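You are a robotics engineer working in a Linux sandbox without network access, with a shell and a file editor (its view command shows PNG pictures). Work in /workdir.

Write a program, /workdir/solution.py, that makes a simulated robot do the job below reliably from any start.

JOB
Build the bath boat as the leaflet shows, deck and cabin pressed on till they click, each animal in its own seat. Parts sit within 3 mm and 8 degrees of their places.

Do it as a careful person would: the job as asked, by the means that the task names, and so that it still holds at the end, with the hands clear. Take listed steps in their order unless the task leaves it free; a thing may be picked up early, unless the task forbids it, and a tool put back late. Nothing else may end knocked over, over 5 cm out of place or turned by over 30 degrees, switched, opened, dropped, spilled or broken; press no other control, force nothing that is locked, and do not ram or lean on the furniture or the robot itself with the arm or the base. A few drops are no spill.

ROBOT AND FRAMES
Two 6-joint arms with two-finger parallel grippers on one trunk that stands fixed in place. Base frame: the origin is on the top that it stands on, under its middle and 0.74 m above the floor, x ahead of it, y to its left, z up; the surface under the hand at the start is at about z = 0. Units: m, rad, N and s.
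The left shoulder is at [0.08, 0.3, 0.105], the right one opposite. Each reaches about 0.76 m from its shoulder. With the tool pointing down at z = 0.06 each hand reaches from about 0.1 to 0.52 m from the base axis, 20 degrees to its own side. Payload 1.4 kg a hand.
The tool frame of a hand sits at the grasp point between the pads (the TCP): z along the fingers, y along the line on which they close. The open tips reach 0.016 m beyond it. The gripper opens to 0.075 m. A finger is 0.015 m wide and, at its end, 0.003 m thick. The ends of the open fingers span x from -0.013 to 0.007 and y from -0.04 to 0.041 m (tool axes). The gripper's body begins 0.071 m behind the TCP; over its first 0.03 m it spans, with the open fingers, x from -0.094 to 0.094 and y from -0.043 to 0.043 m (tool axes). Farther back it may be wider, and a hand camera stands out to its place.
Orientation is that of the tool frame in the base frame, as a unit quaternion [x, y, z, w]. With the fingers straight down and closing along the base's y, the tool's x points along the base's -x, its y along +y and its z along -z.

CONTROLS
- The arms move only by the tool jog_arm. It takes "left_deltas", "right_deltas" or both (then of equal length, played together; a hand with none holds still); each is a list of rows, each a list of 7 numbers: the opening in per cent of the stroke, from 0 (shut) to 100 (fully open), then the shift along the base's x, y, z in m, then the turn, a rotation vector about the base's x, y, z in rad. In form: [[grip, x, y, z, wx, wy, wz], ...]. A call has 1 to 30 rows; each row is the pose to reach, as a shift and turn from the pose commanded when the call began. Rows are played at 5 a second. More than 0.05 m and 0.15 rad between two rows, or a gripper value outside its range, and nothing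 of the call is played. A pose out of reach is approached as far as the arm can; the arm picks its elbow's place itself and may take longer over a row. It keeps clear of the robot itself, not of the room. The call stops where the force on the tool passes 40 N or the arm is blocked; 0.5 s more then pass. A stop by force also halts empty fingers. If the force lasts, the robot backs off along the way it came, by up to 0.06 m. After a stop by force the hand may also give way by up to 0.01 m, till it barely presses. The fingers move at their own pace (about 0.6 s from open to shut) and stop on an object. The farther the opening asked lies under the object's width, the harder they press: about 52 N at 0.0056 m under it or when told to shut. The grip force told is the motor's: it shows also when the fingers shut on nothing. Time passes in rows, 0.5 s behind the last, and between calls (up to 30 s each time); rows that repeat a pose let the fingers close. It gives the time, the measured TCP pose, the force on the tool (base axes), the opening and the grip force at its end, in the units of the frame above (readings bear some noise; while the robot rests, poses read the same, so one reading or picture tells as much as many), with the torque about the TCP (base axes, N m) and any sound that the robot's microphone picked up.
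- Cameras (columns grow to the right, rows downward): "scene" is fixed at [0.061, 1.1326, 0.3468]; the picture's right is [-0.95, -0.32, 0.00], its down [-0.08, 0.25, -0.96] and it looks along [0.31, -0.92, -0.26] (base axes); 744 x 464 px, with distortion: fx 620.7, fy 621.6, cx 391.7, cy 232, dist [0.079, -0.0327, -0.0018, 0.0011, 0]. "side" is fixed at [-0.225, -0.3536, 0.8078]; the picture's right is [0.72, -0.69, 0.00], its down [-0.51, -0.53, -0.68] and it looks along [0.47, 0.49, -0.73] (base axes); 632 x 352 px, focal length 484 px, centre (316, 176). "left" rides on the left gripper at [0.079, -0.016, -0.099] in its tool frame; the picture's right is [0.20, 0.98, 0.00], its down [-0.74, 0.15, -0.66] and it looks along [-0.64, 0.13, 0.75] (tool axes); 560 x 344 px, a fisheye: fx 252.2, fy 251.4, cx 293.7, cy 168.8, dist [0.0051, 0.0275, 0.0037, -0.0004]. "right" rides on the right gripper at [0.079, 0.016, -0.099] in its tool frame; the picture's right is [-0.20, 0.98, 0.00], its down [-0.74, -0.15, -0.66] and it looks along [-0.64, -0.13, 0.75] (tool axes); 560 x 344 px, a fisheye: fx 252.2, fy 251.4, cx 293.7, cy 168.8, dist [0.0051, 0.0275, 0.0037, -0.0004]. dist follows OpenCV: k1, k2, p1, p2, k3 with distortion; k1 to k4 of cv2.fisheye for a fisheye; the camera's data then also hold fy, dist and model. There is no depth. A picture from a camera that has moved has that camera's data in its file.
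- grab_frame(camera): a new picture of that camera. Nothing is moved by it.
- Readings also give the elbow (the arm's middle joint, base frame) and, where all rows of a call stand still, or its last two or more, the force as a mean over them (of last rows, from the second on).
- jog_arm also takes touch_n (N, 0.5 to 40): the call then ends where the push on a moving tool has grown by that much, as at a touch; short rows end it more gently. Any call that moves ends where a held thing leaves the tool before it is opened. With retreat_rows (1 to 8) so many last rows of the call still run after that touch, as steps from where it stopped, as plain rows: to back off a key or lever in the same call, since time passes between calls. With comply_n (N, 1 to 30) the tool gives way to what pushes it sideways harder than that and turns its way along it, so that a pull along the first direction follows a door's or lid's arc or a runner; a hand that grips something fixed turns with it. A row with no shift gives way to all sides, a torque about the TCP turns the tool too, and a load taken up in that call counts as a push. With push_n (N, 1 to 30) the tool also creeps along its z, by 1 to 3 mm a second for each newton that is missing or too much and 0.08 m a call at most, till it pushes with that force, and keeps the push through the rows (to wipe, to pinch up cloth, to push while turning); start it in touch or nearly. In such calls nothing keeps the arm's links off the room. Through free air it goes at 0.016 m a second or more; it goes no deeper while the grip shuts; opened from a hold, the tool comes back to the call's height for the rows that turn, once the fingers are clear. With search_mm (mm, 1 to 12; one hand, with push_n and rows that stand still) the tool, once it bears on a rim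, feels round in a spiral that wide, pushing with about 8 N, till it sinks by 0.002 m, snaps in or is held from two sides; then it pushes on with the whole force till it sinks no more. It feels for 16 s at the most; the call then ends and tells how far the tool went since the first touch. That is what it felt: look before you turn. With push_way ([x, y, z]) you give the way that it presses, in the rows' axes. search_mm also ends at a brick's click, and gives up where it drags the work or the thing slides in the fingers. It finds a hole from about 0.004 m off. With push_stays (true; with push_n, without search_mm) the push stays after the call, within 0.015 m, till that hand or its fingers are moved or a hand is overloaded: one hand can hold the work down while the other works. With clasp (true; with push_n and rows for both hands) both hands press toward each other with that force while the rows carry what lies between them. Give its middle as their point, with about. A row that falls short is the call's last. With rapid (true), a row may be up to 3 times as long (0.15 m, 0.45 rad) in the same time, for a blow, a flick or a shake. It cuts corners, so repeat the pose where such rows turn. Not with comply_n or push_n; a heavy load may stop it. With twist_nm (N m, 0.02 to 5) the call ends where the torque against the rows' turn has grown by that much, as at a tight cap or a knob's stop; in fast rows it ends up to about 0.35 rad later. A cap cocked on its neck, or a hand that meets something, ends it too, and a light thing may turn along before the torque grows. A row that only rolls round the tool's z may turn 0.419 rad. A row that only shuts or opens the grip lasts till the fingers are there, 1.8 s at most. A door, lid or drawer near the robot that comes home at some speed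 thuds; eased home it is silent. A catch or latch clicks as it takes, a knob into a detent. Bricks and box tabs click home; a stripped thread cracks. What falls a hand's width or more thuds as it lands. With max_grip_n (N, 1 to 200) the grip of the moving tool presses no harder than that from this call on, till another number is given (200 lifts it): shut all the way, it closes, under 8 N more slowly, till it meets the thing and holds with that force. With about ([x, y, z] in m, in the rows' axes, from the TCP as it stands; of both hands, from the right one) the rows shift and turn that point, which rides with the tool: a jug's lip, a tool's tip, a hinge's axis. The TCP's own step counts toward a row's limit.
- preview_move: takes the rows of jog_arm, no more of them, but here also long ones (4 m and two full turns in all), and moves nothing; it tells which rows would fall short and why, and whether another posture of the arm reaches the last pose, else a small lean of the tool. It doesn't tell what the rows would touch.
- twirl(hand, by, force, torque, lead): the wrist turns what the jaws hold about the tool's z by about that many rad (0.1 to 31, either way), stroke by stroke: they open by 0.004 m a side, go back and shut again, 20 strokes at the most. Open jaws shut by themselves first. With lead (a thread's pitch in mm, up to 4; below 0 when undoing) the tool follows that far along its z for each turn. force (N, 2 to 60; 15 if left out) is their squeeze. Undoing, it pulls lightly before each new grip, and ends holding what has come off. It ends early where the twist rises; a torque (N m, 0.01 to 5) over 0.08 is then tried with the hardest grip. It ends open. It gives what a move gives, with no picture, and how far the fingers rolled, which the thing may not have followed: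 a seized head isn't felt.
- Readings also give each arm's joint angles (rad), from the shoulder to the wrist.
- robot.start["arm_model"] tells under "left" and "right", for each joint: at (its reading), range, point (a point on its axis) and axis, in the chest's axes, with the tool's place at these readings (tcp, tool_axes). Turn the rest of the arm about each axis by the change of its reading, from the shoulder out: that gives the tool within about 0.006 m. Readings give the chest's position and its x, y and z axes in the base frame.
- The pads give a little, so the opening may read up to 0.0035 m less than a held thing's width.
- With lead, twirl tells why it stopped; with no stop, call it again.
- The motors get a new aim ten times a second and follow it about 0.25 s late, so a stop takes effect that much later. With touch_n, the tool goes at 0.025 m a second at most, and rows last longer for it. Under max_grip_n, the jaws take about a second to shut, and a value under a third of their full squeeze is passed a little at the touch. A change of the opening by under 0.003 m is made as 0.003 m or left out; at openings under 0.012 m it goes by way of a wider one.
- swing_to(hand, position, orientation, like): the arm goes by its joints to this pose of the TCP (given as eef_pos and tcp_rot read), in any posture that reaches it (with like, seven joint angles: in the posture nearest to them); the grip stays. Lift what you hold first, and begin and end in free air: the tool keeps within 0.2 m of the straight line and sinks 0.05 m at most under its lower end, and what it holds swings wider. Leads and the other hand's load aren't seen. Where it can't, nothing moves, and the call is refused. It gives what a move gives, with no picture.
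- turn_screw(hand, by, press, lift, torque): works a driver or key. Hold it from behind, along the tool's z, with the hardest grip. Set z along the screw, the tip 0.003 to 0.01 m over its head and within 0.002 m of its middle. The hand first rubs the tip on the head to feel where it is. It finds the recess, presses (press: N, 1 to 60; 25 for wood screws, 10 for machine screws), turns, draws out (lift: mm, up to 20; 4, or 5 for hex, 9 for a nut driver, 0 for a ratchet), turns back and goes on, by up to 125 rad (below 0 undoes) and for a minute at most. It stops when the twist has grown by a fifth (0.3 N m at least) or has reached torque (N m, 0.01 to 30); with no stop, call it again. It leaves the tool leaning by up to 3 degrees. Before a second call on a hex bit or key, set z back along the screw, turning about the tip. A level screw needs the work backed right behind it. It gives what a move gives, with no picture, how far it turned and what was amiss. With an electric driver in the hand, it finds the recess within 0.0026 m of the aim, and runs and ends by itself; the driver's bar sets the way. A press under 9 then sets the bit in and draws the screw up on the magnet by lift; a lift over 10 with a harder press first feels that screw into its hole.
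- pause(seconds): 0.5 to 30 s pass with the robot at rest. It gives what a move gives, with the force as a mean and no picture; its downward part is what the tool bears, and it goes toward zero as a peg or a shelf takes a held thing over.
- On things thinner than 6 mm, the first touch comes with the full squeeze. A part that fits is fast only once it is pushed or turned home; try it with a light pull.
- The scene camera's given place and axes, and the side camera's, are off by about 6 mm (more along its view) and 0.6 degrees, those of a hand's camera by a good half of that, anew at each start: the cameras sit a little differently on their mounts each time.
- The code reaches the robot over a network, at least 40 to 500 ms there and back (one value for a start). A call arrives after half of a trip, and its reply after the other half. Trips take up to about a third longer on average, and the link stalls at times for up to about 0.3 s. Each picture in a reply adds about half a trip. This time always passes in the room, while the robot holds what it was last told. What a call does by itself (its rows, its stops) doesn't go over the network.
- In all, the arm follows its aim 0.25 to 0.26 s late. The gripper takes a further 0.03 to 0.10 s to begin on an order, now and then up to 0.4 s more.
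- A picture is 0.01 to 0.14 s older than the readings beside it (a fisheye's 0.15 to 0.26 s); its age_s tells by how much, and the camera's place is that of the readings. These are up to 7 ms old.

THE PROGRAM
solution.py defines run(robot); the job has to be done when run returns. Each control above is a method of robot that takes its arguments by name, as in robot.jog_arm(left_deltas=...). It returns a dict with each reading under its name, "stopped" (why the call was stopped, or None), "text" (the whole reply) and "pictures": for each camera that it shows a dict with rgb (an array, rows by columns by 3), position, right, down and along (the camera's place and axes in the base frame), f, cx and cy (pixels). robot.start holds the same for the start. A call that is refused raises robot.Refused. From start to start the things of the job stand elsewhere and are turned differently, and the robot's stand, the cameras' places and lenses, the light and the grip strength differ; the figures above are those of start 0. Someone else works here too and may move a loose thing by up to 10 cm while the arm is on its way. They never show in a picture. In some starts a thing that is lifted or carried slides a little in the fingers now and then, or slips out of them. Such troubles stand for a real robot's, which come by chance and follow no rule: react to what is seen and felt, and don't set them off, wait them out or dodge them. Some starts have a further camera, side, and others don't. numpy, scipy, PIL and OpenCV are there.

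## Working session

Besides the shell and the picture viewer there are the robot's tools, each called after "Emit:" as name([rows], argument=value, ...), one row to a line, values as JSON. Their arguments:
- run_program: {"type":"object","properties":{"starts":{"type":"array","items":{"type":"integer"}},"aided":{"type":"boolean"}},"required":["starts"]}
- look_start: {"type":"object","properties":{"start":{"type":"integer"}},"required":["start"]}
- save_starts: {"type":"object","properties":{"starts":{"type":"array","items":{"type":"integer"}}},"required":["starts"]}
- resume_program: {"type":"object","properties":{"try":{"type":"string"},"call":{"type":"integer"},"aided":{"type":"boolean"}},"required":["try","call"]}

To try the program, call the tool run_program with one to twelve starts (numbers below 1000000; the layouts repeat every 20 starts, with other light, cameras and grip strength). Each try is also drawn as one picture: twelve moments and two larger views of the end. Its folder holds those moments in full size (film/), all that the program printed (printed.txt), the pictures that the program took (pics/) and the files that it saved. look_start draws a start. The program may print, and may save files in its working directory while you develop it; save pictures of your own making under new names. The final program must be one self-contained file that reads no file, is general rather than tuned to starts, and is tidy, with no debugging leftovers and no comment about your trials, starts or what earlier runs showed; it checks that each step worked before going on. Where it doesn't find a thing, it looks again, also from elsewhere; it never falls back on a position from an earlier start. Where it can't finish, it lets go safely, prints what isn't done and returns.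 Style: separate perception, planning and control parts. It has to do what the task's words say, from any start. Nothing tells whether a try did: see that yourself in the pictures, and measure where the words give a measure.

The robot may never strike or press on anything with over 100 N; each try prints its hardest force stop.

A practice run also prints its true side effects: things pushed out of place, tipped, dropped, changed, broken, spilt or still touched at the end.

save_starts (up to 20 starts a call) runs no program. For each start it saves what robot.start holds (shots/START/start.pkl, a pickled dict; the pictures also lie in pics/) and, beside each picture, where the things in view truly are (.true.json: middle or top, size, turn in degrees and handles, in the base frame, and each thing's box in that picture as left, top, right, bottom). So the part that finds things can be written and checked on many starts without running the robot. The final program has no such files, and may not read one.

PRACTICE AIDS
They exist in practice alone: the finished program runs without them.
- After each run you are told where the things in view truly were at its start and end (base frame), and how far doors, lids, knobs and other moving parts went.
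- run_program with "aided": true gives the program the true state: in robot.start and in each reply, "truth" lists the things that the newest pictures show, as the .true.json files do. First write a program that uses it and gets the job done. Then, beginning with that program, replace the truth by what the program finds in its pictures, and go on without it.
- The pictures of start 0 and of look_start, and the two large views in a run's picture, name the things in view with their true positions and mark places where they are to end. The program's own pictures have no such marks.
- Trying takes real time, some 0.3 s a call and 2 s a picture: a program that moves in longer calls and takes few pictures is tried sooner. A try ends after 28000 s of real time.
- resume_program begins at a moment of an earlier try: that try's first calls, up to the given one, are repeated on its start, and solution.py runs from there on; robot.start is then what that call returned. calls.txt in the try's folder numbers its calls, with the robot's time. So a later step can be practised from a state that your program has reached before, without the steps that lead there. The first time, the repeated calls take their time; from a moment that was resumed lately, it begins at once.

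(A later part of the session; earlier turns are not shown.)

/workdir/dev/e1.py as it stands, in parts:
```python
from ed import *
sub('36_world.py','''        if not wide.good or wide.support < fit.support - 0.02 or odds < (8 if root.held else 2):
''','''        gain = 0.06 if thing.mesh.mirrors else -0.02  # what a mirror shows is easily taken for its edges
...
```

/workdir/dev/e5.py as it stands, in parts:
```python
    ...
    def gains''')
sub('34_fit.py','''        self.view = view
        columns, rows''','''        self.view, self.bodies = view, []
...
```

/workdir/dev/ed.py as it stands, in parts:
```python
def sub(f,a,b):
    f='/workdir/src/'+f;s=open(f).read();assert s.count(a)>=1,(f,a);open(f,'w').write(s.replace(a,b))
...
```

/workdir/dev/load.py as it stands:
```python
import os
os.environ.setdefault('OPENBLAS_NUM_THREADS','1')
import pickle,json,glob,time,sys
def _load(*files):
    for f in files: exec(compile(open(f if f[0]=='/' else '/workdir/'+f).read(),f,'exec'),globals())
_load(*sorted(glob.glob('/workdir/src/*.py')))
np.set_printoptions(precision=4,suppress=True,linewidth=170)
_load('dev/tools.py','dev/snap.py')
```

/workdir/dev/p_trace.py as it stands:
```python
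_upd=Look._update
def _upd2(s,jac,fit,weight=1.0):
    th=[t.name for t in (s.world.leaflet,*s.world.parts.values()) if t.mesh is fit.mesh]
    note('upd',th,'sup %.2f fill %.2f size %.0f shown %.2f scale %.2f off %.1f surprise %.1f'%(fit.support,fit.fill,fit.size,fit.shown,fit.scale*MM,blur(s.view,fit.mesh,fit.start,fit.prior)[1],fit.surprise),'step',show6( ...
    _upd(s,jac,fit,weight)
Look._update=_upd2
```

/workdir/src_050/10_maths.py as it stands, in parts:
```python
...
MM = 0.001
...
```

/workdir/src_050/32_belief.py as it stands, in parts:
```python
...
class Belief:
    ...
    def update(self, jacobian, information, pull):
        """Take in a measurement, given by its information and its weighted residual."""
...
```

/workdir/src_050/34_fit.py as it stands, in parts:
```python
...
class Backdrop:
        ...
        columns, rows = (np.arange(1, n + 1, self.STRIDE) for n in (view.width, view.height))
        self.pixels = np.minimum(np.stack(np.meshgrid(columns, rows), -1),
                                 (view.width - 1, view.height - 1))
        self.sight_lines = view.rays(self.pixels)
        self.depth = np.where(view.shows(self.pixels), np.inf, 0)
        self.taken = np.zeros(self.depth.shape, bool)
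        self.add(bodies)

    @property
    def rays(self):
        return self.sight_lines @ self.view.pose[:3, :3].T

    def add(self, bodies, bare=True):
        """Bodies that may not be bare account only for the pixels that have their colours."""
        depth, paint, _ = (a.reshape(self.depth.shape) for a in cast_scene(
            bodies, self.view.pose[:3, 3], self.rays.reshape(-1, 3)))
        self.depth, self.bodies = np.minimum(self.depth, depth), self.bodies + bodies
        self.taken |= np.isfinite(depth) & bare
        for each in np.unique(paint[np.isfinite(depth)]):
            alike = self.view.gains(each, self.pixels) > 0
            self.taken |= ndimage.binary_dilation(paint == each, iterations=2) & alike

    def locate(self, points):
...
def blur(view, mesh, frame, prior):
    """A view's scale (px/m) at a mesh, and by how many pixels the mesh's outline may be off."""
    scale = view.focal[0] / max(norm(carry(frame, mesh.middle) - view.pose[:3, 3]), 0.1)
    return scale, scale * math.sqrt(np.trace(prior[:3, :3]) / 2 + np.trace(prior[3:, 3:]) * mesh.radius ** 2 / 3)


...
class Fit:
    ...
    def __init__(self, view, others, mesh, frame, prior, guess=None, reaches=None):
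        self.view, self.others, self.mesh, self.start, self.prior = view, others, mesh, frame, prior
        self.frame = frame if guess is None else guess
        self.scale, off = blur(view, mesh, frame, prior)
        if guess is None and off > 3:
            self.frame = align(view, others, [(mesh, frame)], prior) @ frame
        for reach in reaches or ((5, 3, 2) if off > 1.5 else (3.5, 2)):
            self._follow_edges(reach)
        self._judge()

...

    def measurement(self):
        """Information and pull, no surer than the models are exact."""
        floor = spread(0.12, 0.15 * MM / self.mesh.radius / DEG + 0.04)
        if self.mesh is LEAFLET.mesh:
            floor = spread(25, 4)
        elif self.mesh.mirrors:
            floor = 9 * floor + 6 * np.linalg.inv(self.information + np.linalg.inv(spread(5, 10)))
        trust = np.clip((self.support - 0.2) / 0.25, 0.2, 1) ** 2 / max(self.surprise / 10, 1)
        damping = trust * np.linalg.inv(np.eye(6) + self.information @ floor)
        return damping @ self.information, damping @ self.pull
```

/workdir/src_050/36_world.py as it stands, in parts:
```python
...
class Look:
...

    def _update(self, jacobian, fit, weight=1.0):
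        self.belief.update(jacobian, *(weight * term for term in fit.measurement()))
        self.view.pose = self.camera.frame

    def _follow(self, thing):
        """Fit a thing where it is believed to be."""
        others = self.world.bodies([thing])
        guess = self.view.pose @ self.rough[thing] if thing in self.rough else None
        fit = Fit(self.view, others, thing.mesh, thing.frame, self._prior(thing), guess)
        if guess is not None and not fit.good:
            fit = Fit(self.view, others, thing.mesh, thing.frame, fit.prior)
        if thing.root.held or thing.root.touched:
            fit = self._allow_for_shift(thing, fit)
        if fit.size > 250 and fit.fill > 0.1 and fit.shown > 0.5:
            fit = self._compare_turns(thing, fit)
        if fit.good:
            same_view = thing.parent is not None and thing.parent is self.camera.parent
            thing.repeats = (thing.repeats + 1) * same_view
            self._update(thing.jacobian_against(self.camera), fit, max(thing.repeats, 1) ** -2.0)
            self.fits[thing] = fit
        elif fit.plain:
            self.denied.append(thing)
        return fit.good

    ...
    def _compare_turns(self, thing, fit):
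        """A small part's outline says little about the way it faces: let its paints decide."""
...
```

```bash
cd /workdir/dev && cat ed.py && cat > t110.py <<'EOF'
from ed import sub
sub('34_fit.py',"""        self.scale, off = blur(view, mesh, frame, prior)
        if guess is None and off > 3:""","""        self.scale, self.off = blur(view, mesh, frame, prior)
        if guess is None and self.off > 3:""")
sub('34_fit.py',"((5, 3, 2) if off > 1.5 else","((5, 3, 2) if self.off > 1.5 else")
sub('34_fit.py','''    @property
    def plain(self):''','''    @property
    def vague(self):
        """Whether it may be a chance likeness: faint, far off, and sought over a wide range."""
        return self.support < 0.38 and self.scale * MM < 0.8 and self.off > 3

    @property
    def plain(self):''')
sub('36_world.py',"""        if fit.size > 250 and fit.fill > 0.1 and fit.shown > 0.5:
            fit = self._compare_turns(thing, fit)
        if fit.good:
""","""        if fit.size > 250 and fit.fill > 0.1 and fit.shown > 0.5 and not fit.vague:
            fit = self._compare_turns(thing, fit)
        if fit.good and not fit.vague:
""")
sub('36_world.py',"""        elif fit.plain:
            self.denied.append(thing)""","""        elif fit.plain and not fit.good:
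            self.denied.append(thing)""")
EOF
cp a.out base_a.out; PYTHONPATH=. python3 t110.py && (python3 e151.py v1 "[0,1,2,3]" "[300,334]" > a.out 2>&1 &) ; python3 e151.py v1 "[0,1,2,3]" "[330,301]" > b.out; sleep 5; cat a.out b.out; python3 e151.py v1 "[0]" "[334]" p_trace.py -v | cut -c1-250
```

```text
def sub(f,a,b):
    f='/workdir/src/'+f;s=open(f).read();assert s.count(a)>=1,(f,a);open(f,'w').write(s.replace(a,b))
def between(f,a,b,new):
    f='/workdir/src/'+f;s=open(f).read();i=s.index(a);j=s.index(b,i) if b else len(s);open(f,'w').write(s[:i]+new+s[j:])
v1 300 seed0 pics4 found12 far0 worst 56 ballast/cabin  p90 53.2 rec0 32s
v1 300 seed1 pics4 found14 far0 worst 6 cabin/giraffe  p90 5.1 rec0 21s
v1 300 seed2 pics4 found14 far0 worst 6 cabin/giraffe  p90 5.1 rec0 20s
v1 300 seed3 pics4 found12 far0 worst 5 lion/mast  p90 4.1 rec0 20s
v1 334 seed0 pics4 found14 far0 worst 21 ballast/deck  p90 16.9 rec0 18s
v1 334 seed1 pics4 found14 far0 worst 4 hull/roof  p90 3.9 rec0 19s
v1 334 seed2 pics4 found14 far0 worst 6 aft funnel/lion  p90 4.3 rec0 14s
v1 334 seed3 pics4 found13 far0 worst 5 lion/roof  p90 4.1 rec0 14s
v1 330 seed0 pics10 found14 far0 worst 3 giraffe/lifebuoy  p90 2.8 rec0 33s
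v1 330 seed1 pics10 found14 far0 worst 3 giraffe/lifebuoy  p90 2.8 rec0 29s
v1 330 seed2 pics10 found14 far0 worst 33 deck/hull  p90 9.0 rec3 27s
v1 330 seed3 pics10 found14 far0 worst 4 giraffe/lifebuoy  p90 2.8 rec1 29s
v1 301 seed0 pics2 found12 far0 worst 13 hull/lion  p90 8.5 rec0 14s
v1 301 seed1 pics2 found11 far0 worst 31 fox/lion  p90 22.9 rec0 12s
v1 301 seed2 pics2 found13 far0 worst 14 cabin/fox  p90 5.3 rec0 12s
v1 301 seed3 pics2 found10 far0 worst 23 aft funnel/mast  p90 18.1 rec0 12s
scene fits  DEN [] | hull:-- ballast:-- wheel:-- deck:-- hood:-- cabin:-- roof:-- aft funnel:-- fore funnel:-- mast:-- lifebuoy:-- lion:-- giraffe:-- fox:--
      upd ['leaflet'] sup 0.52 fill 0.87 size 11970 shown 1.00 scale 0.42 off 12.1 surprise 1.5 step [-0.8 6.8 -1.5 | 0.3 -0.5 -1.1] prior [25.6 24.3 11.7 | 0.7 0.7 4.1]
side fits lea51 DEN [] | hull:-- ballast:-- wheel:-- deck:-- hood:-- cabin:-- roof:-- aft funnel:-- fore funnel:-- mast:-- lifebuoy:-- lion:-- giraffe:-- fox:--
      upd [] sup 0.55 fill 0.97 size 7948 shown 0.48 scale 1.80 off 7.9 surprise 5.1 step [4.3 -0.2 -4.7 | 0.3 0.0 0.4] prior [3.6 3.6 3.5 | 0.3 0.3 0.4]
      upd ['cabin'] sup 0.63 fill 0.85 size 2129 shown 1.00 scale 0.77 off 28.4 surprise 1.6 step [-0.0 -0.0 -1.1 | 1.5 2.6 0.0] prior [36.6 33.0 13.3 | 2.1 2.7 20.2]
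      upd ['giraffe'] sup 0.78 fill 0.89 size 250 shown 0.48 scale 0.64 off 21.8 surprise 0.0 step [0.0 0.0 0.0 | 0.0 0.0 1.2] prior [35.2 31.3 1.3 | 0.5 0.4 20.2]
      upd ['aft funnel', 'fore funnel'] sup 0.68 fill 0.81 size 198 shown 1.00 scale 0.55 off 18.0 surprise 2.1 step [-0.7 -0.6 -0.4 | -0.0 0.1 -28.2] prior [33.4 32.1 1.4 | 0.4 0.4 20.2]
right fits cab62,gir78,fun68 DEN [] | hull:-- ballast:-- wheel:-- deck:-- hood:-- cabi(14,-9;-3) roof:-- funn(19,-14;0) fore funnel:-- mast:-- lifebuoy:-- lion:-- gira(21,-6;-61) fox:--
      upd [] sup 0.51 fill 0.96 size 12666 shown 0.66 scale 1.80 off 7.9 surprise 10.1 step [-8.6 0.5 4.3 | 0.0 -0.4 0.3] prior [3.6 3.6 3.5 | 0.4 0.4 0.4]
      turn giraffe 1 [-0.007  0.    -0.012 -0.052 -0.069 -0.063 -0.038 -0.043 -0.106 -0.147 -0.244 -0.152]
      upd ['giraffe'] sup 0.55 fill 0.77 size 778 shown 1.00 scale 0.74 off 18.7 surprise 9.3 step [-38.5 7.5 -10.9 | 2.5 0.6 39.8] prior [26.8 15.7 14.7 | 2.1 2.7 18.1]
      upd ['cabin'] sup 0.70 fill 0.81 size 430 shown 0.44 scale 0.55 off 3.8 surprise 0.3 step [1.4 -0.9 0.1 | -0.1 0.0 0.6] prior [8.6 2.9 2.5 | 0.7 0.5 3.6]
      upd ['hull'] sup 0.47 fill 0.93 size 11587 shown 0.43 scale 1.31 off 55.0 surprise 2.1 step [0.0 -0.0 -1.7 | -0.4 0.1 -0.0] prior [31.4 30.6 2.2 | 0.4 0.4 20.0]
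      upd ['deck'] sup 0.46 fill 0.99 size 7107 shown 0.88 scale 0.76 off 32.5 surprise 3.4 step [-3.9 1.0 -1.1 | -0.0 0.3 -0.2] prior [32.4 30.5 1.0 | 0.2 0.2 20.0]
      upd ['lion'] sup 0.65 fill 0.80 size 1380 shown 1.00 scale 1.16 off 36.5 surprise 0.4 step [-0.0 0.0 0.2 | -0.0 -0.1 -0.0] prior [31.1 30.5 0.3 | 0.1 0.2 20.0]
      upd ['fox'] sup 0.57 fill 0.80 size 834 shown 1.00 scale 0.88 off 27.5 surprise 0.4 step [0.0 -0.0 -0.1 | 0.0 0.1 -1.0] prior [30.7 30.5 0.4 | 0.1 0.2 20.0]
left fits gir54,cab69,hul46,dec46,lio65,fox57 DEN [] | hull(9,-2;-2) ballast:-- wheel:-- deck(15,-3;-1) hood:-- cabi(3,-6;-1) roof:-- funn(4,-9;0) fore funnel:-- mast:-- lifebuoy:-- lion(11,-5;-1) gira(5,-6;11) fox(7,-4;-1)
      upd [] sup 0.54 fill 0.92 size 8025 shown 0.48 scale 1.72 off 0.6 surprise 0.3 step [-0.0 -0.0 -0.0 | -0.0 0.0 0.1] prior [0.2 0.1 0.3 | 0.2 0.2 0.2]
      upd ['hull'] sup 0.45 fill 0.90 size 5736 shown 0.99 scale 0.57 off 4.9 surprise 4.0 step [-0.6 -5.4 -5.8 | -0.1 0.9 0.1] prior [6.8 6.8 6.7 | 0.8 0.7 0.8]
      turn lion 5 [-0.009 -0.002 -0.235 -0.177 -0.066  0.    -0.003 -0.011 -0.262 -0.169 -0.031 -0.008]
      upd ['lion'] sup 0.65 fill 0.64 size 297 shown 1.00 scale 0.48 off 1.9 surprise 9.9 step [1.8 3.0 0.9 | -0.1 -0.3 18.4] prior [1.7 1.9 0.7 | 0.2 0.2 12.0]
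      upd ['deck'] sup 0.44 fill 0.87 size 339 shown 0.30 scale 0.37 off 0.6 surprise 1.6 step [-0.4 0.7 0.6 | 0.1 -0.1 0.4] prior [1.6 1.0 0.8 | 0.2 0.2 0.5]
      upd ['hood'] sup 0.66 fill 0.94 size 2888 shown 1.00 scale 0.80 off 25.8 surprise 0.5 step [-0.0 0.0 0.8 | -0.1 0.0 -0.0] prior [30.7 30.4 1.1 | 0.2 0.2 20.0]
      upd ['mast'] sup 0.62 fill 0.85 size 571 shown 1.00 scale 1.00 off 31.6 surprise 0.3 step [-0.0 -0.0 0.0 | -0.0 0.1 -0.1] prior [30.7 30.4 0.7 | 0.1 0.2 20.0]
      upd ['aft funnel', 'fore funnel'] sup 0.65 fill 0.73 size 325 shown 1.00 scale 0.75 off 22.9 surprise 0.0 step [-0.0 -0.1 -0.0 | 0.0 -0.0 0.4] prior [30.6 30.4 0.5 | 0.1 0.2 20.0]
      upd ['lifebuoy'] sup 0.62 fill 0.62 size 322 shown 0.86 scale 0.78 off 23.9 surprise 0.1 step [-0.0 -0.0 -0.1 | 0.0 0.0 -0.1] prior [30.6 30.4 0.5 | 0.1 0.2 20.0]
003_right.png fits hul44,lio64,dec44,hoo65,mas61,fun64,lif61 DEN [] | hull(11,-4;-1) ballast:-- wheel:-- deck(16,-4;-1) hood(4,-5;-1) cabi(6,-7;-1) roof:-- funn(6,-10;0) funn(9,-1;0) mast(2,-4;-2) life(7,-4;0) lion(14,-4;168) gira(8,-6;11) fox(9,-5;-
      upd [] sup 0.49 fill 0.96 size 11751 shown 0.61 scale 1.93 off 0.6 surprise 1.0 step [-0.1 -0.0 0.1 | 0.1 0.1 0.0] prior [0.2 0.2 0.2 | 0.2 0.2 0.2]
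      upd ['deck'] sup 0.71 fill 1.00 size 3737 shown 0.18 scale 1.17 off 7.1 surprise 3.2 step [-4.4 -1.1 0.2 | 0.6 0.4 -0.7] prior [6.0 4.6 3.4 | 0.7 0.6 0.6]
      upd ['roof'] sup 0.61 fill 0.95 size 2103 shown 1.00 scale 0.87 off 27.6 surprise 1.4 step [-0.0 0.0 -0.9 | -0.1 -0.3 0.0] prior [30.9 30.3 0.8 | 0.3 0.3 20.0]
      upd ['wheel'] sup 0.56 fill 0.94 size 1598 shown 0.89 scale 0.87 off 27.7 surprise 0.9 step [0.0 -0.1 -0.7 | -0.2 0.0 0.0] prior [31.1 30.3 0.8 | 0.3 0.2 20.0]
007_left.png fits dec71,roo60,whe55 DEN [] | hull(9,-5;-1) ballast:-- whee(15,-4;-1) deck(13,-5;-1) hood(5,-6;-1) cabi(6,-7;-1) roof(12,-2;-1) funn(6,-9;0) funn(8,-2;0) mast(3,-6;-1) life(6,-5;0) lion(12,-5;168) gira(7,-6;11) fox(8,-6;-0)
      upd [] sup 0.49 fill 0.94 size 11749 shown 0.61 scale 1.93 off 0.5 surprise 0.4 step [-0.0 -0.0 0.0 | -0.0 0.0 0.1] prior [0.1 0.1 0.2 | 0.1 0.1 0.1]
      upd ['roof'] sup 0.63 fill 0.99 size 2232 shown 0.57 scale 1.08 off 2.6 surprise 3.2 step [-0.4 -0.5 -2.6 | -0.0 0.4 0.3] prior [2.0 2.2 1.6 | 0.4 0.5 0.5]
010_left.png fits roo62 DEN [] | hull(10,-6;-1) ballast:-- whee(16,-4;-1) deck(14,-5;-1) hood(5,-6;-1) cabi(6,-7;-1) roof(12,-2;-0) funn(6,-9;0) funn(8,-2;0) mast(3,-6;-1) life(7,-5;0) lion(13,-5;168) gira(8,-7;11) fox(9,-6;-0)
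      upd [] sup 0.56 fill 0.88 size 8010 shown 0.48 scale 1.72 off 0.5 surprise 0.6 step [0.0 0.0 -0.1 | 0.0 0.1 0.0] prior [0.1 0.1 0.2 | 0.1 0.2 0.1]
      upd ['hull'] sup 0.42 fill 0.91 size 10089 shown 0.91 scale 0.77 off 2.7 surprise 4.2 step [-5.0 1.4 0.4 | 0.3 0.3 0.0] prior [2.9 2.1 2.8 | 0.4 0.4 0.7]
      upd ['deck'] sup 0.51 fill 1.00 size 2385 shown 0.88 scale 0.49 off 0.8 surprise 7.6 step [1.4 1.8 -1.0 | -0.2 0.2 -0.1] prior [1.6 1.1 0.8 | 0.2 0.2 0.6]
      turn lion 7 [-0.045 -0.07  -0.409 -0.632 -0.478 -0.058 -0.011 -0.009 -0.212 -0.601 -0.328 -0.131]
      upd ['lion'] sup 0.60 fill 0.71 size 460 shown 1.00 scale 0.63 off 2.6 surprise 4.2 step [-1.3 -2.1 -0.1 | 0.1 0.0 -18.5] prior [1.8 1.8 0.4 | 0.1 0.2 12.4]
      upd ['mast'] sup 0.69 fill 0.86 size 352 shown 0.93 scale 0.69 off 1.0 surprise 0.7 step [0.1 -0.7 0.2 | -0.0 0.0 0.5] prior [1.5 1.0 0.9 | 0.1 0.2 1.0]
      upd ['aft funnel', 'fore funnel'] sup 0.47 fill 0.50 size 289 shown 1.00 scale 0.95 off 1.2 surprise 1.2 step [-0.4 -0.9 0.1 | 0.0 0.0 0.3] prior [0.8 0.9 0.4 | 0.1 0.2 4.3]
      upd ['lifebuoy'] sup 0.64 fill 0.63 size 53 shown 0.12 scale 0.83 off 0.7 surprise 0.7 step [-0.7 -0.1 -0.0 | 0.0 0.0 -0.2] prior [0.8 0.8 0.4 | 0.1 0.2 1.2]
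      upd ['leaflet'] sup 0.70 fill 0.75 size 13553 shown 0.48 scale 0.50 off 9.6 surprise 2.5 step [25.0 3.6 -0.1 | 0.0 0.0 -1.6] prior [17.5 17.4 0.8 | 0.1 0.2 2.9]
      upd ['ballast'] sup 0.48 fill 0.37 size 242 shown 0.52 scale 0.66 off 20.5 surprise 0.0 step [-0.1 0.0 0.0 | 0.0 -0.0 0.1] prior [30.5 30.4 0.4 | 0.1 0.2 20.0]
013_right.png fits hul42,dec50,lio59,mas68,fun47,lif63,lea70,bal47 DEN [] | hull(8,-6;-1) ball(-10,-4;86) whee(13,-3;-1) deck(12,-3;-0) hood(6,-7;-1) cabi(6,-7;-1) roof(10,-2;-0) funn(6,-8;0) funn(7,-4;0) mast(4,-7;-1) life(6,-6;0) lion(10,-6;0) gira
v1 334 seed0 pics4 found14 far0 worst 21 ballast/deck  p90 16.9 rec0 20s
```

```bash
cd /workdir/dev && f(){ grep -vE "upd \[\] |prior \[3[0-9]\.[0-9] 3[0-9]\.[0-9] [0-9]\.[0-9] \| 0" | cut -c1-270; }; (python3 e151.py v1 "[0]" "[300]" p_trace.py -v | f > a.out; python3 e151.py v1 "[1]" "[301]" p_trace.py -v | f >> a.out ) & python3 e151.py v1 "[2]" "[330]" p_trace.py -v | f | head -24 > b.out; wait; cat a.out b.out
```

```text
      upd ['leaflet'] sup 0.39 fill 0.81 size 21130 shown 1.00 scale 0.47 off 14.2 surprise 10.3 step [19.5 -57.5 -7.6 | -0.2 -0.3 0.2] prior [25.8 24.2 17.6 | 0.7 0.7 4.1]
scene fits lea39 DEN [] | hull:-- ballast:-- wheel:-- deck:-- hood:-- cabin:-- roof:-- aft funnel:-- fore funnel:-- mast:-- lifebuoy:-- lion:-- giraffe:-- fox:--
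      upd ['leaflet'] sup 0.46 fill 0.75 size 11253 shown 0.70 scale 0.36 off 10.1 surprise 5.0 step [21.2 -17.3 -15.0 | 0.3 0.7 1.4] prior [23.1 24.2 16.4 | 0.7 0.7 3.3]
side fits lea46 DEN [] | hull:-- ballast:-- wheel:-- deck:-- hood:-- cabin:-- roof:-- aft funnel:-- fore funnel:-- mast:-- lifebuoy:-- lion:-- giraffe:-- fox:--
      upd ['cabin'] sup 0.60 fill 0.85 size 2195 shown 1.00 scale 0.80 off 29.7 surprise 1.2 step [-0.0 -0.0 -1.1 | 1.1 2.5 0.0] prior [37.0 32.7 13.0 | 2.1 2.7 20.2]
right fits cab60,fox67 DEN [] | hull:-- ballast:-- wheel:-- deck:-- hood:-- cabi(10,-4;-2) roof:-- aft funnel:-- fore funnel:-- mast:-- lifebuoy:-- lion:-- giraffe:-- fox(13,-2;-97)
      upd ['cabin'] sup 0.39 fill 0.84 size 72 shown 0.06 scale 0.57 off 15.3 surprise 2.2 step [-28.7 -15.8 17.2 | -1.9 0.2 -1.9] prior [29.6 15.5 17.7 | 2.1 2.7 4.0]
      upd ['hull'] sup 0.45 fill 0.87 size 16875 shown 0.90 scale 1.14 off 50.3 surprise 13.8 step [0.0 0.0 -2.3 | 2.2 0.0 0.0] prior [34.0 31.5 9.5 | 1.2 2.2 20.1]
left fits cab39,hul45,dec52,gir41,fun61,lif73,lio72 DEN [] | hull(-4,21;2) ballast:-- wheel:-- deck(-7,26;2) hood:-- cabi(18,-29;-4) roof:-- funn(-3,24;0) fore funnel:-- mast:-- life(-0,24;0) lion(5,22;-165) gira(2,22;-114) fox(24,-27;-98)
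      upd ['hull'] sup 0.43 fill 0.44 size 5893 shown 0.26 scale 1.15 off 3.8 surprise 2.5 step [2.2 -1.4 -1.3 | -0.2 -0.3 -0.5] prior [3.7 1.7 1.5 | 0.4 0.6 0.5]
      upd ['lifebuoy'] sup 0.70 fill 0.77 size 691 shown 1.00 scale 1.06 off 1.1 surprise 0.6 step [-0.7 -0.4 0.1 | -0.1 0.0 -0.3] prior [1.0 0.8 0.8 | 0.2 0.2 1.0]
      turn lion 5 [-0.064 -0.099 -0.294 -0.303 -0.351  0.    -0.006 -0.048 -0.324 -0.331 -0.348 -0.11 ]
      upd ['lion'] sup 0.62 fill 0.67 size 481 shown 1.00 scale 0.64 off 2.7 surprise 2.3 step [-1.1 -0.6 -0.5 | 0.1 -0.0 16.0] prior [1.8 1.8 0.9 | 0.2 0.2 12.6]
      upd ['giraffe'] sup 0.49 fill 0.46 size 271 shown 0.25 scale 0.93 off 0.8 surprise 1.4 step [-0.5 -0.3 0.2 | -0.0 -0.1 -0.0] prior [0.7 0.7 0.5 | 0.2 0.2 1.3]
      upd ['leaflet'] sup 0.64 fill 0.61 size 37592 shown 0.29 scale 1.13 off 20.7 surprise 0.8 step [-2.3 8.1 0.4 | 0.0 -0.1 1.8] prior [16.7 16.6 1.1 | 0.2 0.2 2.7]
003_left.png fits hul43,lif69,lio62,gir49,lea64,fun60,bal57,mas71 DEN [] | hull(-4,21;2) ball(3,26;2) wheel:-- deck(-8,26;2) hood:-- cabi(18,-29;-4) roof:-- funn(-4,24;0) funn(-0,19;0) mast(-1,16;-15) life(-1,24;0) lion(4,22;1) gira(1,22;-114) fox(23,-27;-98)
            rivals [(110, np.float64(1.0)), (109, np.float64(1.0)), (46, np.float64(-0.03)), (107, np.float64(1.0))] [251, 265, 159, 262, 93, 99]
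            rivals [(109, np.float64(1.0)), (113, np.float64(1.0)), (109, np.float64(1.0)), (114, np.float64(0.99)), (112, np.float64(1.0)), (105, np.float64(0.4))] [529, 536, 530, 493, 521, 495, -36]
006_right.png fits  DEN ['giraffe', 'fore funnel'] | hull(-4,21;2) ball(3,25;2) wheel:-- deck(-8,26;2) hood:-- cabi(18,-29;-4) roof:-- funn(-4,24;0) fore funnel:-- mast(-1,16;-15) life(-1,24;0) lion(4,22;1) giraffe:-- fox(23,-27;-98)
      upd ['hull'] sup 0.45 fill 0.94 size 2276 shown 0.17 scale 0.84 off 6.3 surprise 4.5 step [-1.2 1.4 -3.2 | -1.3 0.3 -0.0] prior [6.0 7.2 4.0 | 0.9 0.9 0.6]
      upd ['deck'] sup 0.59 fill 1.00 size 2196 shown 0.61 scale 0.60 off 1.3 surprise 4.4 step [-0.7 1.0 -0.9 | 0.5 0.3 -0.3] prior [1.5 1.3 1.5 | 0.4 0.2 0.7]
010_left.png fits hul44,dec58,roo68,whe50 DEN [] | hull(-3,21;2) ball(2,24;1) whee(-10,20;2) deck(-7,25;1) hood:-- cabi(16,-30;-4) roof(-6,15;1) funn(-3,23;0) fore funnel:-- mast(-1,16;-16) life(-1,23;0) lion(3,21;1) giraffe:-- fox(22,-28;-98)
014_right.png fits hoo62 DEN [] | hull(-5,21;1) ball(1,24;1) whee(-11,20;2) deck(-8,25;1) hood(7,-27;-3) cabi(15,-31;-3) roof(-7,15;1) funn(-4,23;0) fore funnel:-- mast(-2,17;-16) life(-2,23;0) lion(2,21;1) giraffe:-- fox(19,-29;-98)
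v1 300 seed0 pics4 found12 far0 worst 56 ballast/cabin  p90 53.2 rec0 25s
      upd ['leaflet'] sup 0.44 fill 0.79 size 10122 shown 0.71 scale 0.35 off 11.8 surprise 20.7 step [-21.5 72.3 -17.6 | -0.4 0.1 11.3] prior [30.9 22.9 22.5 | 0.7 0.7 4.1]
scene fits lea44 DEN [] | hull:-- ballast:-- wheel:-- deck:-- hood:-- cabin:-- roof:-- aft funnel:-- fore funnel:-- mast:-- lifebuoy:-- lion:-- giraffe:-- fox:--
      upd ['leaflet'] sup 0.60 fill 0.81 size 13743 shown 0.93 scale 0.36 off 11.1 surprise 3.4 step [15.5 3.1 -17.9 | 0.5 0.5 -1.0] prior [25.3 27.5 14.2 | 0.7 0.7 4.1]
side fits lea59 DEN [] | hull:-- ballast:-- wheel:-- deck:-- hood:-- cabin:-- roof:-- aft funnel:-- fore funnel:-- mast:-- lifebuoy:-- lion:-- giraffe:-- fox:--
      upd ['hood'] sup 0.50 fill 0.83 size 3632 shown 1.00 scale 0.91 off 33.3 surprise 0.8 step [-0.1 0.0 -7.2 | -0.6 2.0 0.0] prior [35.2 33.0 11.2 | 2.1 2.7 20.2]
right fits hoo49,gir37 DEN [] | hull:-- ballast:-- wheel:-- deck:-- hood(1,7;3) cabin:-- roof:-- aft funnel:-- fore funnel:-- mast:-- lifebuoy:-- lion:-- gira(-9,6;23) fox:--
      turn giraffe 11 [-0.007 -0.078 -0.077 -0.044 -0.04  -0.031 -0.029 -0.03  -0.034 -0.06  -0.053  0.   ]
      upd ['giraffe'] sup 0.47 fill 0.80 size 390 shown 0.98 scale 0.55 off 15.3 surprise 2.4 step [18.3 -4.8 -1.9 | -0.3 2.2 -0.3] prior [30.6 16.0 17.5 | 2.1 2.7 12.9]
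      upd ['leaflet'] sup 0.53 fill 0.76 size 13308 shown 0.47 scale 0.60 off 15.1 surprise 3.9 step [-14.5 11.4 1.3 | -0.9 -0.8 2.1] prior [22.0 22.0 2.4 | 0.7 0.6 4.4]
left fits gir47,lea52,dec44,lio66 DEN [] | hull:-- ballast:-- wheel:-- deck(4,-1;0) hood(10,-3;1) cabin:-- roof:-- aft funnel:-- fore funnel:-- mast:-- lifebuoy:-- lion(21,-19;1) gira(6,-2;-10) fox:--
      upd ['hood'] sup 0.57 fill 0.85 size 2097 shown 1.00 scale 0.66 off 3.3 surprise 3.5 step [4.4 -0.2 -1.3 | -0.6 -0.2 0.1] prior [5.9 2.7 2.7 | 0.6 0.8 0.8]
      upd ['giraffe'] sup 0.42 fill 0.82 size 672 shown 1.00 scale 0.87 off 2.5 surprise 8.4 step [-0.1 -1.6 0.2 | 0.2 0.0 8.5] prior [2.3 2.2 1.8 | 0.4 0.3 3.3]
      upd ['leaflet'] sup 0.80 fill 0.38 size 14671 shown 0.26 scale 0.70 off 13.2 surprise 1.9 step [15.8 -1.5 2.2 | 0.3 -0.1 -1.8] prior [17.2 16.4 2.3 | 0.3 0.3 3.1]
003_right.png fits hoo56,gir42,lea79,roo54,fox44,lif46,mas39,fun62,bal59 DEN [] | hull:-- ball(17,-4;-1) wheel:-- deck(7,-6;2) hood(12,-6;-1) cabin:-- roof(8,3;-1) funn(19,-9;0) fore funnel:-- mast(11,2;138) life(9,1;0) lion(40,-12;3) gira(17,-1;-2) fox(10,-2;-9)
      upd ['roof'] sup 0.63 fill 1.00 size 4426 shown 1.00 scale 1.14 off 5.2 surprise 14.2 step [4.5 0.3 6.1 | 0.3 -0.5 0.2] prior [3.5 4.8 2.5 | 0.6 0.6 0.6]
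      turn mast 8 [-0.186 -0.141 -0.149 -0.209 -0.2   -0.16  -0.105 -0.002  0.    -0.095 -0.162 -0.19 ]
      upd ['mast'] sup 0.43 fill 0.89 size 790 shown 1.00 scale 1.22 off 8.1 surprise 1.3 step [-1.1 -0.8 0.5 | -0.1 -0.0 3.4] prior [1.7 1.7 1.0 | 0.4 0.4 15.9]
      upd ['leaflet'] sup 0.62 fill 0.50 size 4682 shown 0.15 scale 0.49 off 7.8 surprise 0.7 step [0.1 10.2 0.3 | 0.0 -0.0 -0.9] prior [15.1 13.8 2.6 | 0.3 0.3 2.5]
007_right.png fits roo63,mas43,lea61,whe41 DEN [] | hull:-- ball(16,-2;-1) whee(10,4;0) deck(5,-5;2) hood(12,-4;-1) cabin:-- roof(8,4;-1) funn(19,-5;0) fore funnel:-- mast(9,2;22) life(9,2;0) lion(39,-10;3) gira(15,0;-1) fox(10,-0;-9)
v1 301 seed1 pics2 found11 far0 worst 31 fox/lion  p90 22.9 rec0 14s
scene fits  DEN [] | hull:-- ballast:-- wheel:-- deck:-- hood:-- cabin:-- roof:-- aft funnel:-- fore funnel:-- mast:-- lifebuoy:-- lion:-- giraffe:-- fox:--
      upd ['leaflet'] sup 0.54 fill 0.83 size 11598 shown 1.00 scale 0.31 off 9.1 surprise 17.1 step [13.9 -14.1 -17.4 | -0.5 2.4 0.9] prior [25.1 25.1 15.3 | 0.7 0.7 4.1]
side fits lea54 DEN [] | hull:-- ballast:-- wheel:-- deck:-- hood:-- cabin:-- roof:-- aft funnel:-- fore funnel:-- mast:-- lifebuoy:-- lion:-- giraffe:-- fox:--
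      upd ['leaflet'] sup 0.72 fill 0.87 size 8387 shown 0.39 scale 0.43 off 16.4 surprise 0.0 step [-3.5 0.3 -2.8 | -0.3 0.2 0.5] prior [30.5 32.3 20.8 | 2.6 2.3 5.0]
      upd ['lion'] sup 0.69 fill 0.83 size 1230 shown 1.00 scale 1.11 off 38.1 surprise 1.2 step [0.1 0.0 -5.5 | 1.5 1.9 -0.1] prior [33.4 33.3 8.8 | 2.3 2.1 20.2]
right fits lea71,lio68,fox53,fun62,fun62,lif48 DEN [] | hull:-- ballast:-- wheel:-- deck:-- hood:-- cabin:-- roof:-- funn(2,6;0) funn(8,11;0) mast:-- life(-2,18;0) lion(8,5;3) giraffe:-- fox(-1,7;4)
left fits  DEN [] | hull:-- ballast:-- wheel:-- deck:-- hood:-- cabin:-- roof:-- funn(2,6;0) funn(8,11;0) mast:-- life(-2,18;0) lion(8,5;3) giraffe:-- fox(-1,7;4)
      upd ['fox'] sup 0.44 fill 0.75 size 520 shown 0.89 scale 0.89 off 4.4 surprise 4.6 step [3.1 -4.6 -1.3 | -0.1 0.2 -1.6] prior [5.4 3.6 2.4 | 0.6 0.7 1.4]
      upd ['aft funnel', 'fore funnel'] sup 0.50 fill 0.55 size 386 shown 1.00 scale 0.85 off 2.4 surprise 0.3 step [-0.6 -0.3 0.3 | -0.0 -0.2 -1.0] prior [1.7 1.5 2.2 | 0.4 0.5 8.8]
      upd ['aft funnel', 'fore funnel'] sup 0.42 fill 0.62 size 332 shown 1.00 scale 0.91 off 1.6 surprise 0.7 step [0.5 -0.4 0.6 | 0.1 0.0 0.3] prior [1.1 1.1 1.2 | 0.3 0.4 5.8]
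      upd ['lifebuoy'] sup 0.53 fill 0.44 size 257 shown 1.00 scale 0.67 off 1.4 surprise 0.9 step [-0.1 -0.1 -1.2 | -0.0 0.2 -0.6] prior [1.8 1.7 1.6 | 0.3 0.4 1.8]
003_right.png fits fox43,fun50,fun41,lif52,hoo57,cab47,gir44 DEN [] | hull:-- ballast:-- wheel:-- deck:-- hood(9,12;2) cabi(7,9;1) roof:-- funn(6,4;0) funn(9,7;0) mast:-- life(3,9;0) lion(9,3;1) gira(12,7;4) fox(4,5;2)
      upd ['lifebuoy'] sup 0.66 fill 0.72 size 551 shown 1.00 scale 0.97 off 2.9 surprise 4.5 step [5.4 -0.3 0.9 | -0.1 -0.6 -0.3] prior [3.1 2.5 1.4 | 0.4 0.4 1.1]
      upd ['hood'] sup 0.43 fill 0.74 size 605 shown 0.23 scale 0.79 off 1.2 surprise 0.6 step [-0.3 -0.5 0.6 | -0.0 -0.0 -0.2] prior [1.3 0.9 1.3 | 0.3 0.2 0.5]
      upd ['leaflet'] sup 0.62 fill 0.46 size 40703 shown 0.75 scale 0.66 off 15.2 surprise 9.2 step [15.6 13.7 3.2 | 0.5 -0.1 1.7] prior [19.8 21.7 1.2 | 0.3 0.2 3.6]
006_right.png fits lif66,hoo42,lea61,hul44 DEN [] | hull(3,8;-0) ballast:-- wheel:-- deck:-- hood(8,8;1) cabi(7,7;1) roof:-- funn(6,5;0) funn(8,6;0) mast:-- life(5,8;0) lion(7,4;1) gira(10,5;3) fox(5,6;1)
      upd ['deck'] sup 0.51 fill 1.00 size 5872 shown 0.95 scale 0.72 off 33.3 surprise 5.4 step [-0.6 1.0 -24.9 | 3.6 2.9 -0.3] prior [35.7 33.6 11.6 | 2.3 2.6 20.2]
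009_left.png fits dec51,roo62 DEN [] | hull(3,8;-0) ballast:-- wheel:-- deck(17,8;5) hood(8,8;1) cabi(7,7;1) roof(8,0;5) funn(6,5;0) funn(8,6;0) mast:-- life(5,8;0) lion(7,4;1) gira(10,5;3) fox(5,6;1)
      upd ['deck'] sup 0.54 fill 0.99 size 9604 shown 0.73 scale 0.86 off 4.0 surprise 14.0 step [-2.4 7.9 4.7 | -1.3 -0.3 -0.7] prior [4.0 4.0 2.8 | 0.7 0.4 0.4]
      upd ['hull'] sup 0.41 fill 0.68 size 4504 shown 0.95 scale 0.53 off 6.6 surprise 15.1 step [-28.1 -7.5 1.9 | -0.4 -0.5 -1.9] prior [15.0 8.8 1.6 | 0.3 0.2 1.4]
      upd ['roof'] sup 0.74 fill 1.00 size 3477 shown 1.00 scale 0.99 off 0.9 surprise 3.0 step [0.1 1.2 0.5 | 0.1 0.0 -0.3] prior [0.8 0.8 0.7 | 0.2 0.2 0.5]
      recovered cabin [5.9 2.0 0.1 | -0.0 -0.0 10.4]
      upd ['cabin'] sup 0.38 fill 0.34 size 102 shown 0.30 scale 0.36 off 2.9 surprise 1.6 step [5.9 2.0 0.1 | -0.0 -0.0 10.4] prior [6.6 6.3 1.0 | 0.1 0.2 12.0]
      recovered fox [18.6 -2.2 0.1 | -0.0 -0.1 -0.3]
```

```bash
cd /workdir/dev && cp ../src_050/34_fit.py ../src_050/36_world.py ../src/ && cat > t111.py <<'EOF'
from ed import sub
sub('34_fit.py',"""        self.scale, off = blur(view, mesh, frame, prior)
        if guess is None and off > 3:""","""        self.scale, self.off = blur(view, mesh, frame, prior)
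        if guess is None and self.off > 3:""")
sub('34_fit.py',"((5, 3, 2) if off > 1.5 else","((5, 3, 2) if self.off > 1.5 else")
sub('34_fit.py','''    def measurement(self):
        """Information and pull, no surer than the models are exact."""
''','''    def measurement(self, wary=False):
        """Information and pull, no surer than the models are exact.

        A far thing that was sought over a wide range may be a chance likeness: a wary measurement leaves room for that.
        """
''')
sub('34_fit.py','''        trust = np.clip(''','''        if wary and self.off > 3 and self.scale * MM < 0.8:
            floor = floor + self.prior / (4 * self.shown + 0.01)
        trust = np.clip(''')
sub('36_world.py','''    def _update(self, jacobian, fit, weight=1.0):
        self.belief.update(jacobian, *(weight * term for term in fit.measurement()))''','''    def _update(self, jacobian, fit, weight=1.0, wary=False):
        self.belief.update(jacobian, *(weight * term for term in fit.measurement(wary)))''')
sub('36_world.py',"fit, max(thing.repeats, 1) ** -2.0)","fit, max(thing.repeats, 1) ** -2.0, wary=True)")
EOF
PYTHONPATH=. python3 t111.py && sed -i 's/def _upd2(s,jac,fit,weight=1.0)/def _upd2(s,jac,fit,*a,**k)/; s/_upd(s,jac,fit,weight)/_upd(s,jac,fit,*a,**k)/' p_trace.py
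(python3 e151.py v2 "range(8)" "[300,301]" > a.out 2>&1 &) ; python3 e151.py v2 "range(10)" "[330]" > b.out 2>&1; sleep 5; cat a.out b.out
```

```text
v2 300 seed0 pics4 found14 far0 worst 5 lion/mast  p90 4.2 rec0 20s
v2 300 seed1 pics4 found14 far0 worst 4 lion/mast  p90 3.6 rec0 16s
v2 300 seed2 pics4 found14 far0 worst 5 fore funnel/fox  p90 4.0 rec0 17s
v2 300 seed3 pics4 found14 far0 worst 5 hood/lion  p90 3.6 rec0 17s
v2 300 seed4 pics4 found14 far0 worst 4 lion/mast  p90 3.5 rec0 16s
v2 300 seed5 pics4 found14 far0 worst 4 lion/mast  p90 3.7 rec0 17s
v2 300 seed6 pics4 found14 far0 worst 6 fore funnel/fox  p90 4.3 rec0 17s
v2 300 seed7 pics4 found14 far0 worst 5 lion/mast  p90 3.8 rec0 16s
v2 301 seed0 pics2 found13 far0 worst 7 hull/lion  p90 6.4 rec0 12s
v2 301 seed1 pics2 found10 far0 worst 9 fox/lion  p90 6.7 rec0 11s
v2 301 seed2 pics2 found9 far0 worst 16 deck/roof  p90 13.5 rec0 11s
v2 301 seed3 pics2 found13 far0 worst 19 aft funnel/cabin  p90 10.1 rec0 12s
v2 301 seed4 pics2 found13 far0 worst 13 cabin/fox  p90 4.1 rec1 12s
v2 301 seed5 pics2 found10 far0 worst 6 ballast/deck  p90 5.5 rec0 11s
v2 301 seed6 pics2 found11 far0 worst 6 ballast/deck  p90 5.4 rec0 11s
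v2 301 seed7 pics2 found11 far0 worst 14 cabin/fox  p90 6.9 rec0 11s
v2 330 seed0 pics10 found14 far0 worst 4 ballast/cabin  p90 3.7 rec0 27s
v2 330 seed1 pics10 found14 far0 worst 3 deck/roof  p90 2.7 rec0 24s
v2 330 seed2 pics10 found14 far0 worst 3 fox/giraffe  p90 2.9 rec0 22s
v2 330 seed3 pics10 found14 far0 worst 4 deck/roof  p90 3.3 rec0 22s
v2 330 seed4 pics10 found14 far0 worst 5 deck/roof  p90 3.6 rec3 23s
v2 330 seed5 pics10 found14 far0 worst 4 ballast/cabin  p90 3.5 rec0 23s
v2 330 seed6 pics10 found14 far0 worst 3 fox/giraffe  p90 2.7 rec0 22s
v2 330 seed7 pics10 found14 far0 worst 3 deck/wheel  p90 2.8 rec0 25s
v2 330 seed8 pics10 found14 far0 worst 4 ballast/cabin  p90 4.0 rec0 23s
v2 330 seed9 pics10 found14 far0 worst 5 ballast/cabin  p90 4.1 rec0 22s
```

```bash
cd /workdir/dev && (python3 e151.py v2 "[0,1]" "range(302,335,2)" > a.out 2>&1 &) ; timeout 575 python3 e151.py v2 "[0,1]" "range(303,335,2)" > b.out 2>&1; sleep 3; sort a.out b.out | awk '{printf "%s/%s:%s(%s,%s,%s) ", $2,$3,$8,$11,$5,$12} END{print ""}'
```

```text
302/seed0:5(3.7,found14,rec0) 302/seed1:5(3.7,found14,rec0) 303/seed0:15(11.1,found14,rec0) 303/seed1:15(10.3,found14,rec0) 304/seed0:3(1.9,found14,rec0) 304/seed1:5(3.4,found14,rec0) 305/seed0:6(p90,found12,4.5) 305/seed1:6(p90,found13,4.8) 306/seed0:12(4.1,found14,rec0) 306/seed1:11(4.7,found13,rec0) 307/seed0:6(3.1,found14,rec0) 307/seed1:5(2.8,found14,rec0) 308/seed0:5(3.1,found14,rec0) 308/seed1:5(p90,found13,3.6) 309/seed0:10(p90,found13,8.0) 309/seed1:10(p90,found13,7.9) 310/seed0:4(p90,found13,3.3) 310/seed1:4(p90,found13,3.2) 311/seed0:4(3.5,found14,rec0) 311/seed1:5(3.6,found14,rec0) 312/seed0:6(4.5,found14,rec0) 312/seed1:6(4.1,found14,rec0) 313/seed0:5(4.6,found13,rec0) 313/seed1:5(4.0,found14,rec0) 314/seed0:6(4.0,found14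,rec0) 314/seed1:6(4.4,found14,rec0) 315/seed0:4(p90,found14,3.1) 315/seed1:3(2.8,found13,rec0) 316/seed0:9(8.5,found13,rec0) 316/seed1:10(8.9,found13,rec0) 317/seed0:6(3.7,found14,rec0) 317/seed1:7(3.8,found14,rec0) 318/seed0:5(p90,found14,4.3) 318/seed1:5(p90,found14,4.0) 319/seed0:5(p90,found13,3.8) 319/seed1:5(p90,found13,3.7) 320/seed0:4(p90,found14,3.3) 320/seed1:4(p90,found14,3.1) 321/seed0:6(4.1,found14,rec1) 321/seed1:7(4.0,found13,rec0) 322/seed0:7(6.3,found14,rec0) 322/seed1:8(6.5,found14,rec0) 323/seed0:11(9.2,found13,rec0) 323/seed1:11(p90,found13,9.4) 324/seed0:6(4.7,found14,rec0) 324/seed1:7(5.1,found13,rec0) 325/seed0:4(2.3,found14,rec0) 325/seed1:5(3.8,found12,rec0) 326/seed0:3(2.5,found14,rec0) 326/seed1:4(3.0,found14,rec0) 327/seed0:9(4.9,found14,rec0) 327/seed1:6(3.3,found14,rec0) 328/seed0:3(1.9,found14,rec0) 328/seed1:3(2.1,found14,rec0) 329/seed0:12(7.2,found14,rec0) 329/seed1:10(7.8,found14,rec0) 330/seed0:4(3.7,found14,rec0) 330/seed1:3(2.7,found14,rec0) 331/seed0:8(4.6,found14,rec0) 331/seed1:8(4.5,found14,rec0) 332/seed0:7(5.6,found14,rec0) 332/seed1:6(5.1,found14,rec0) 333/seed0:6(4.2,found14,rec0) 333/seed1:6(4.3,found14,rec0) 
```

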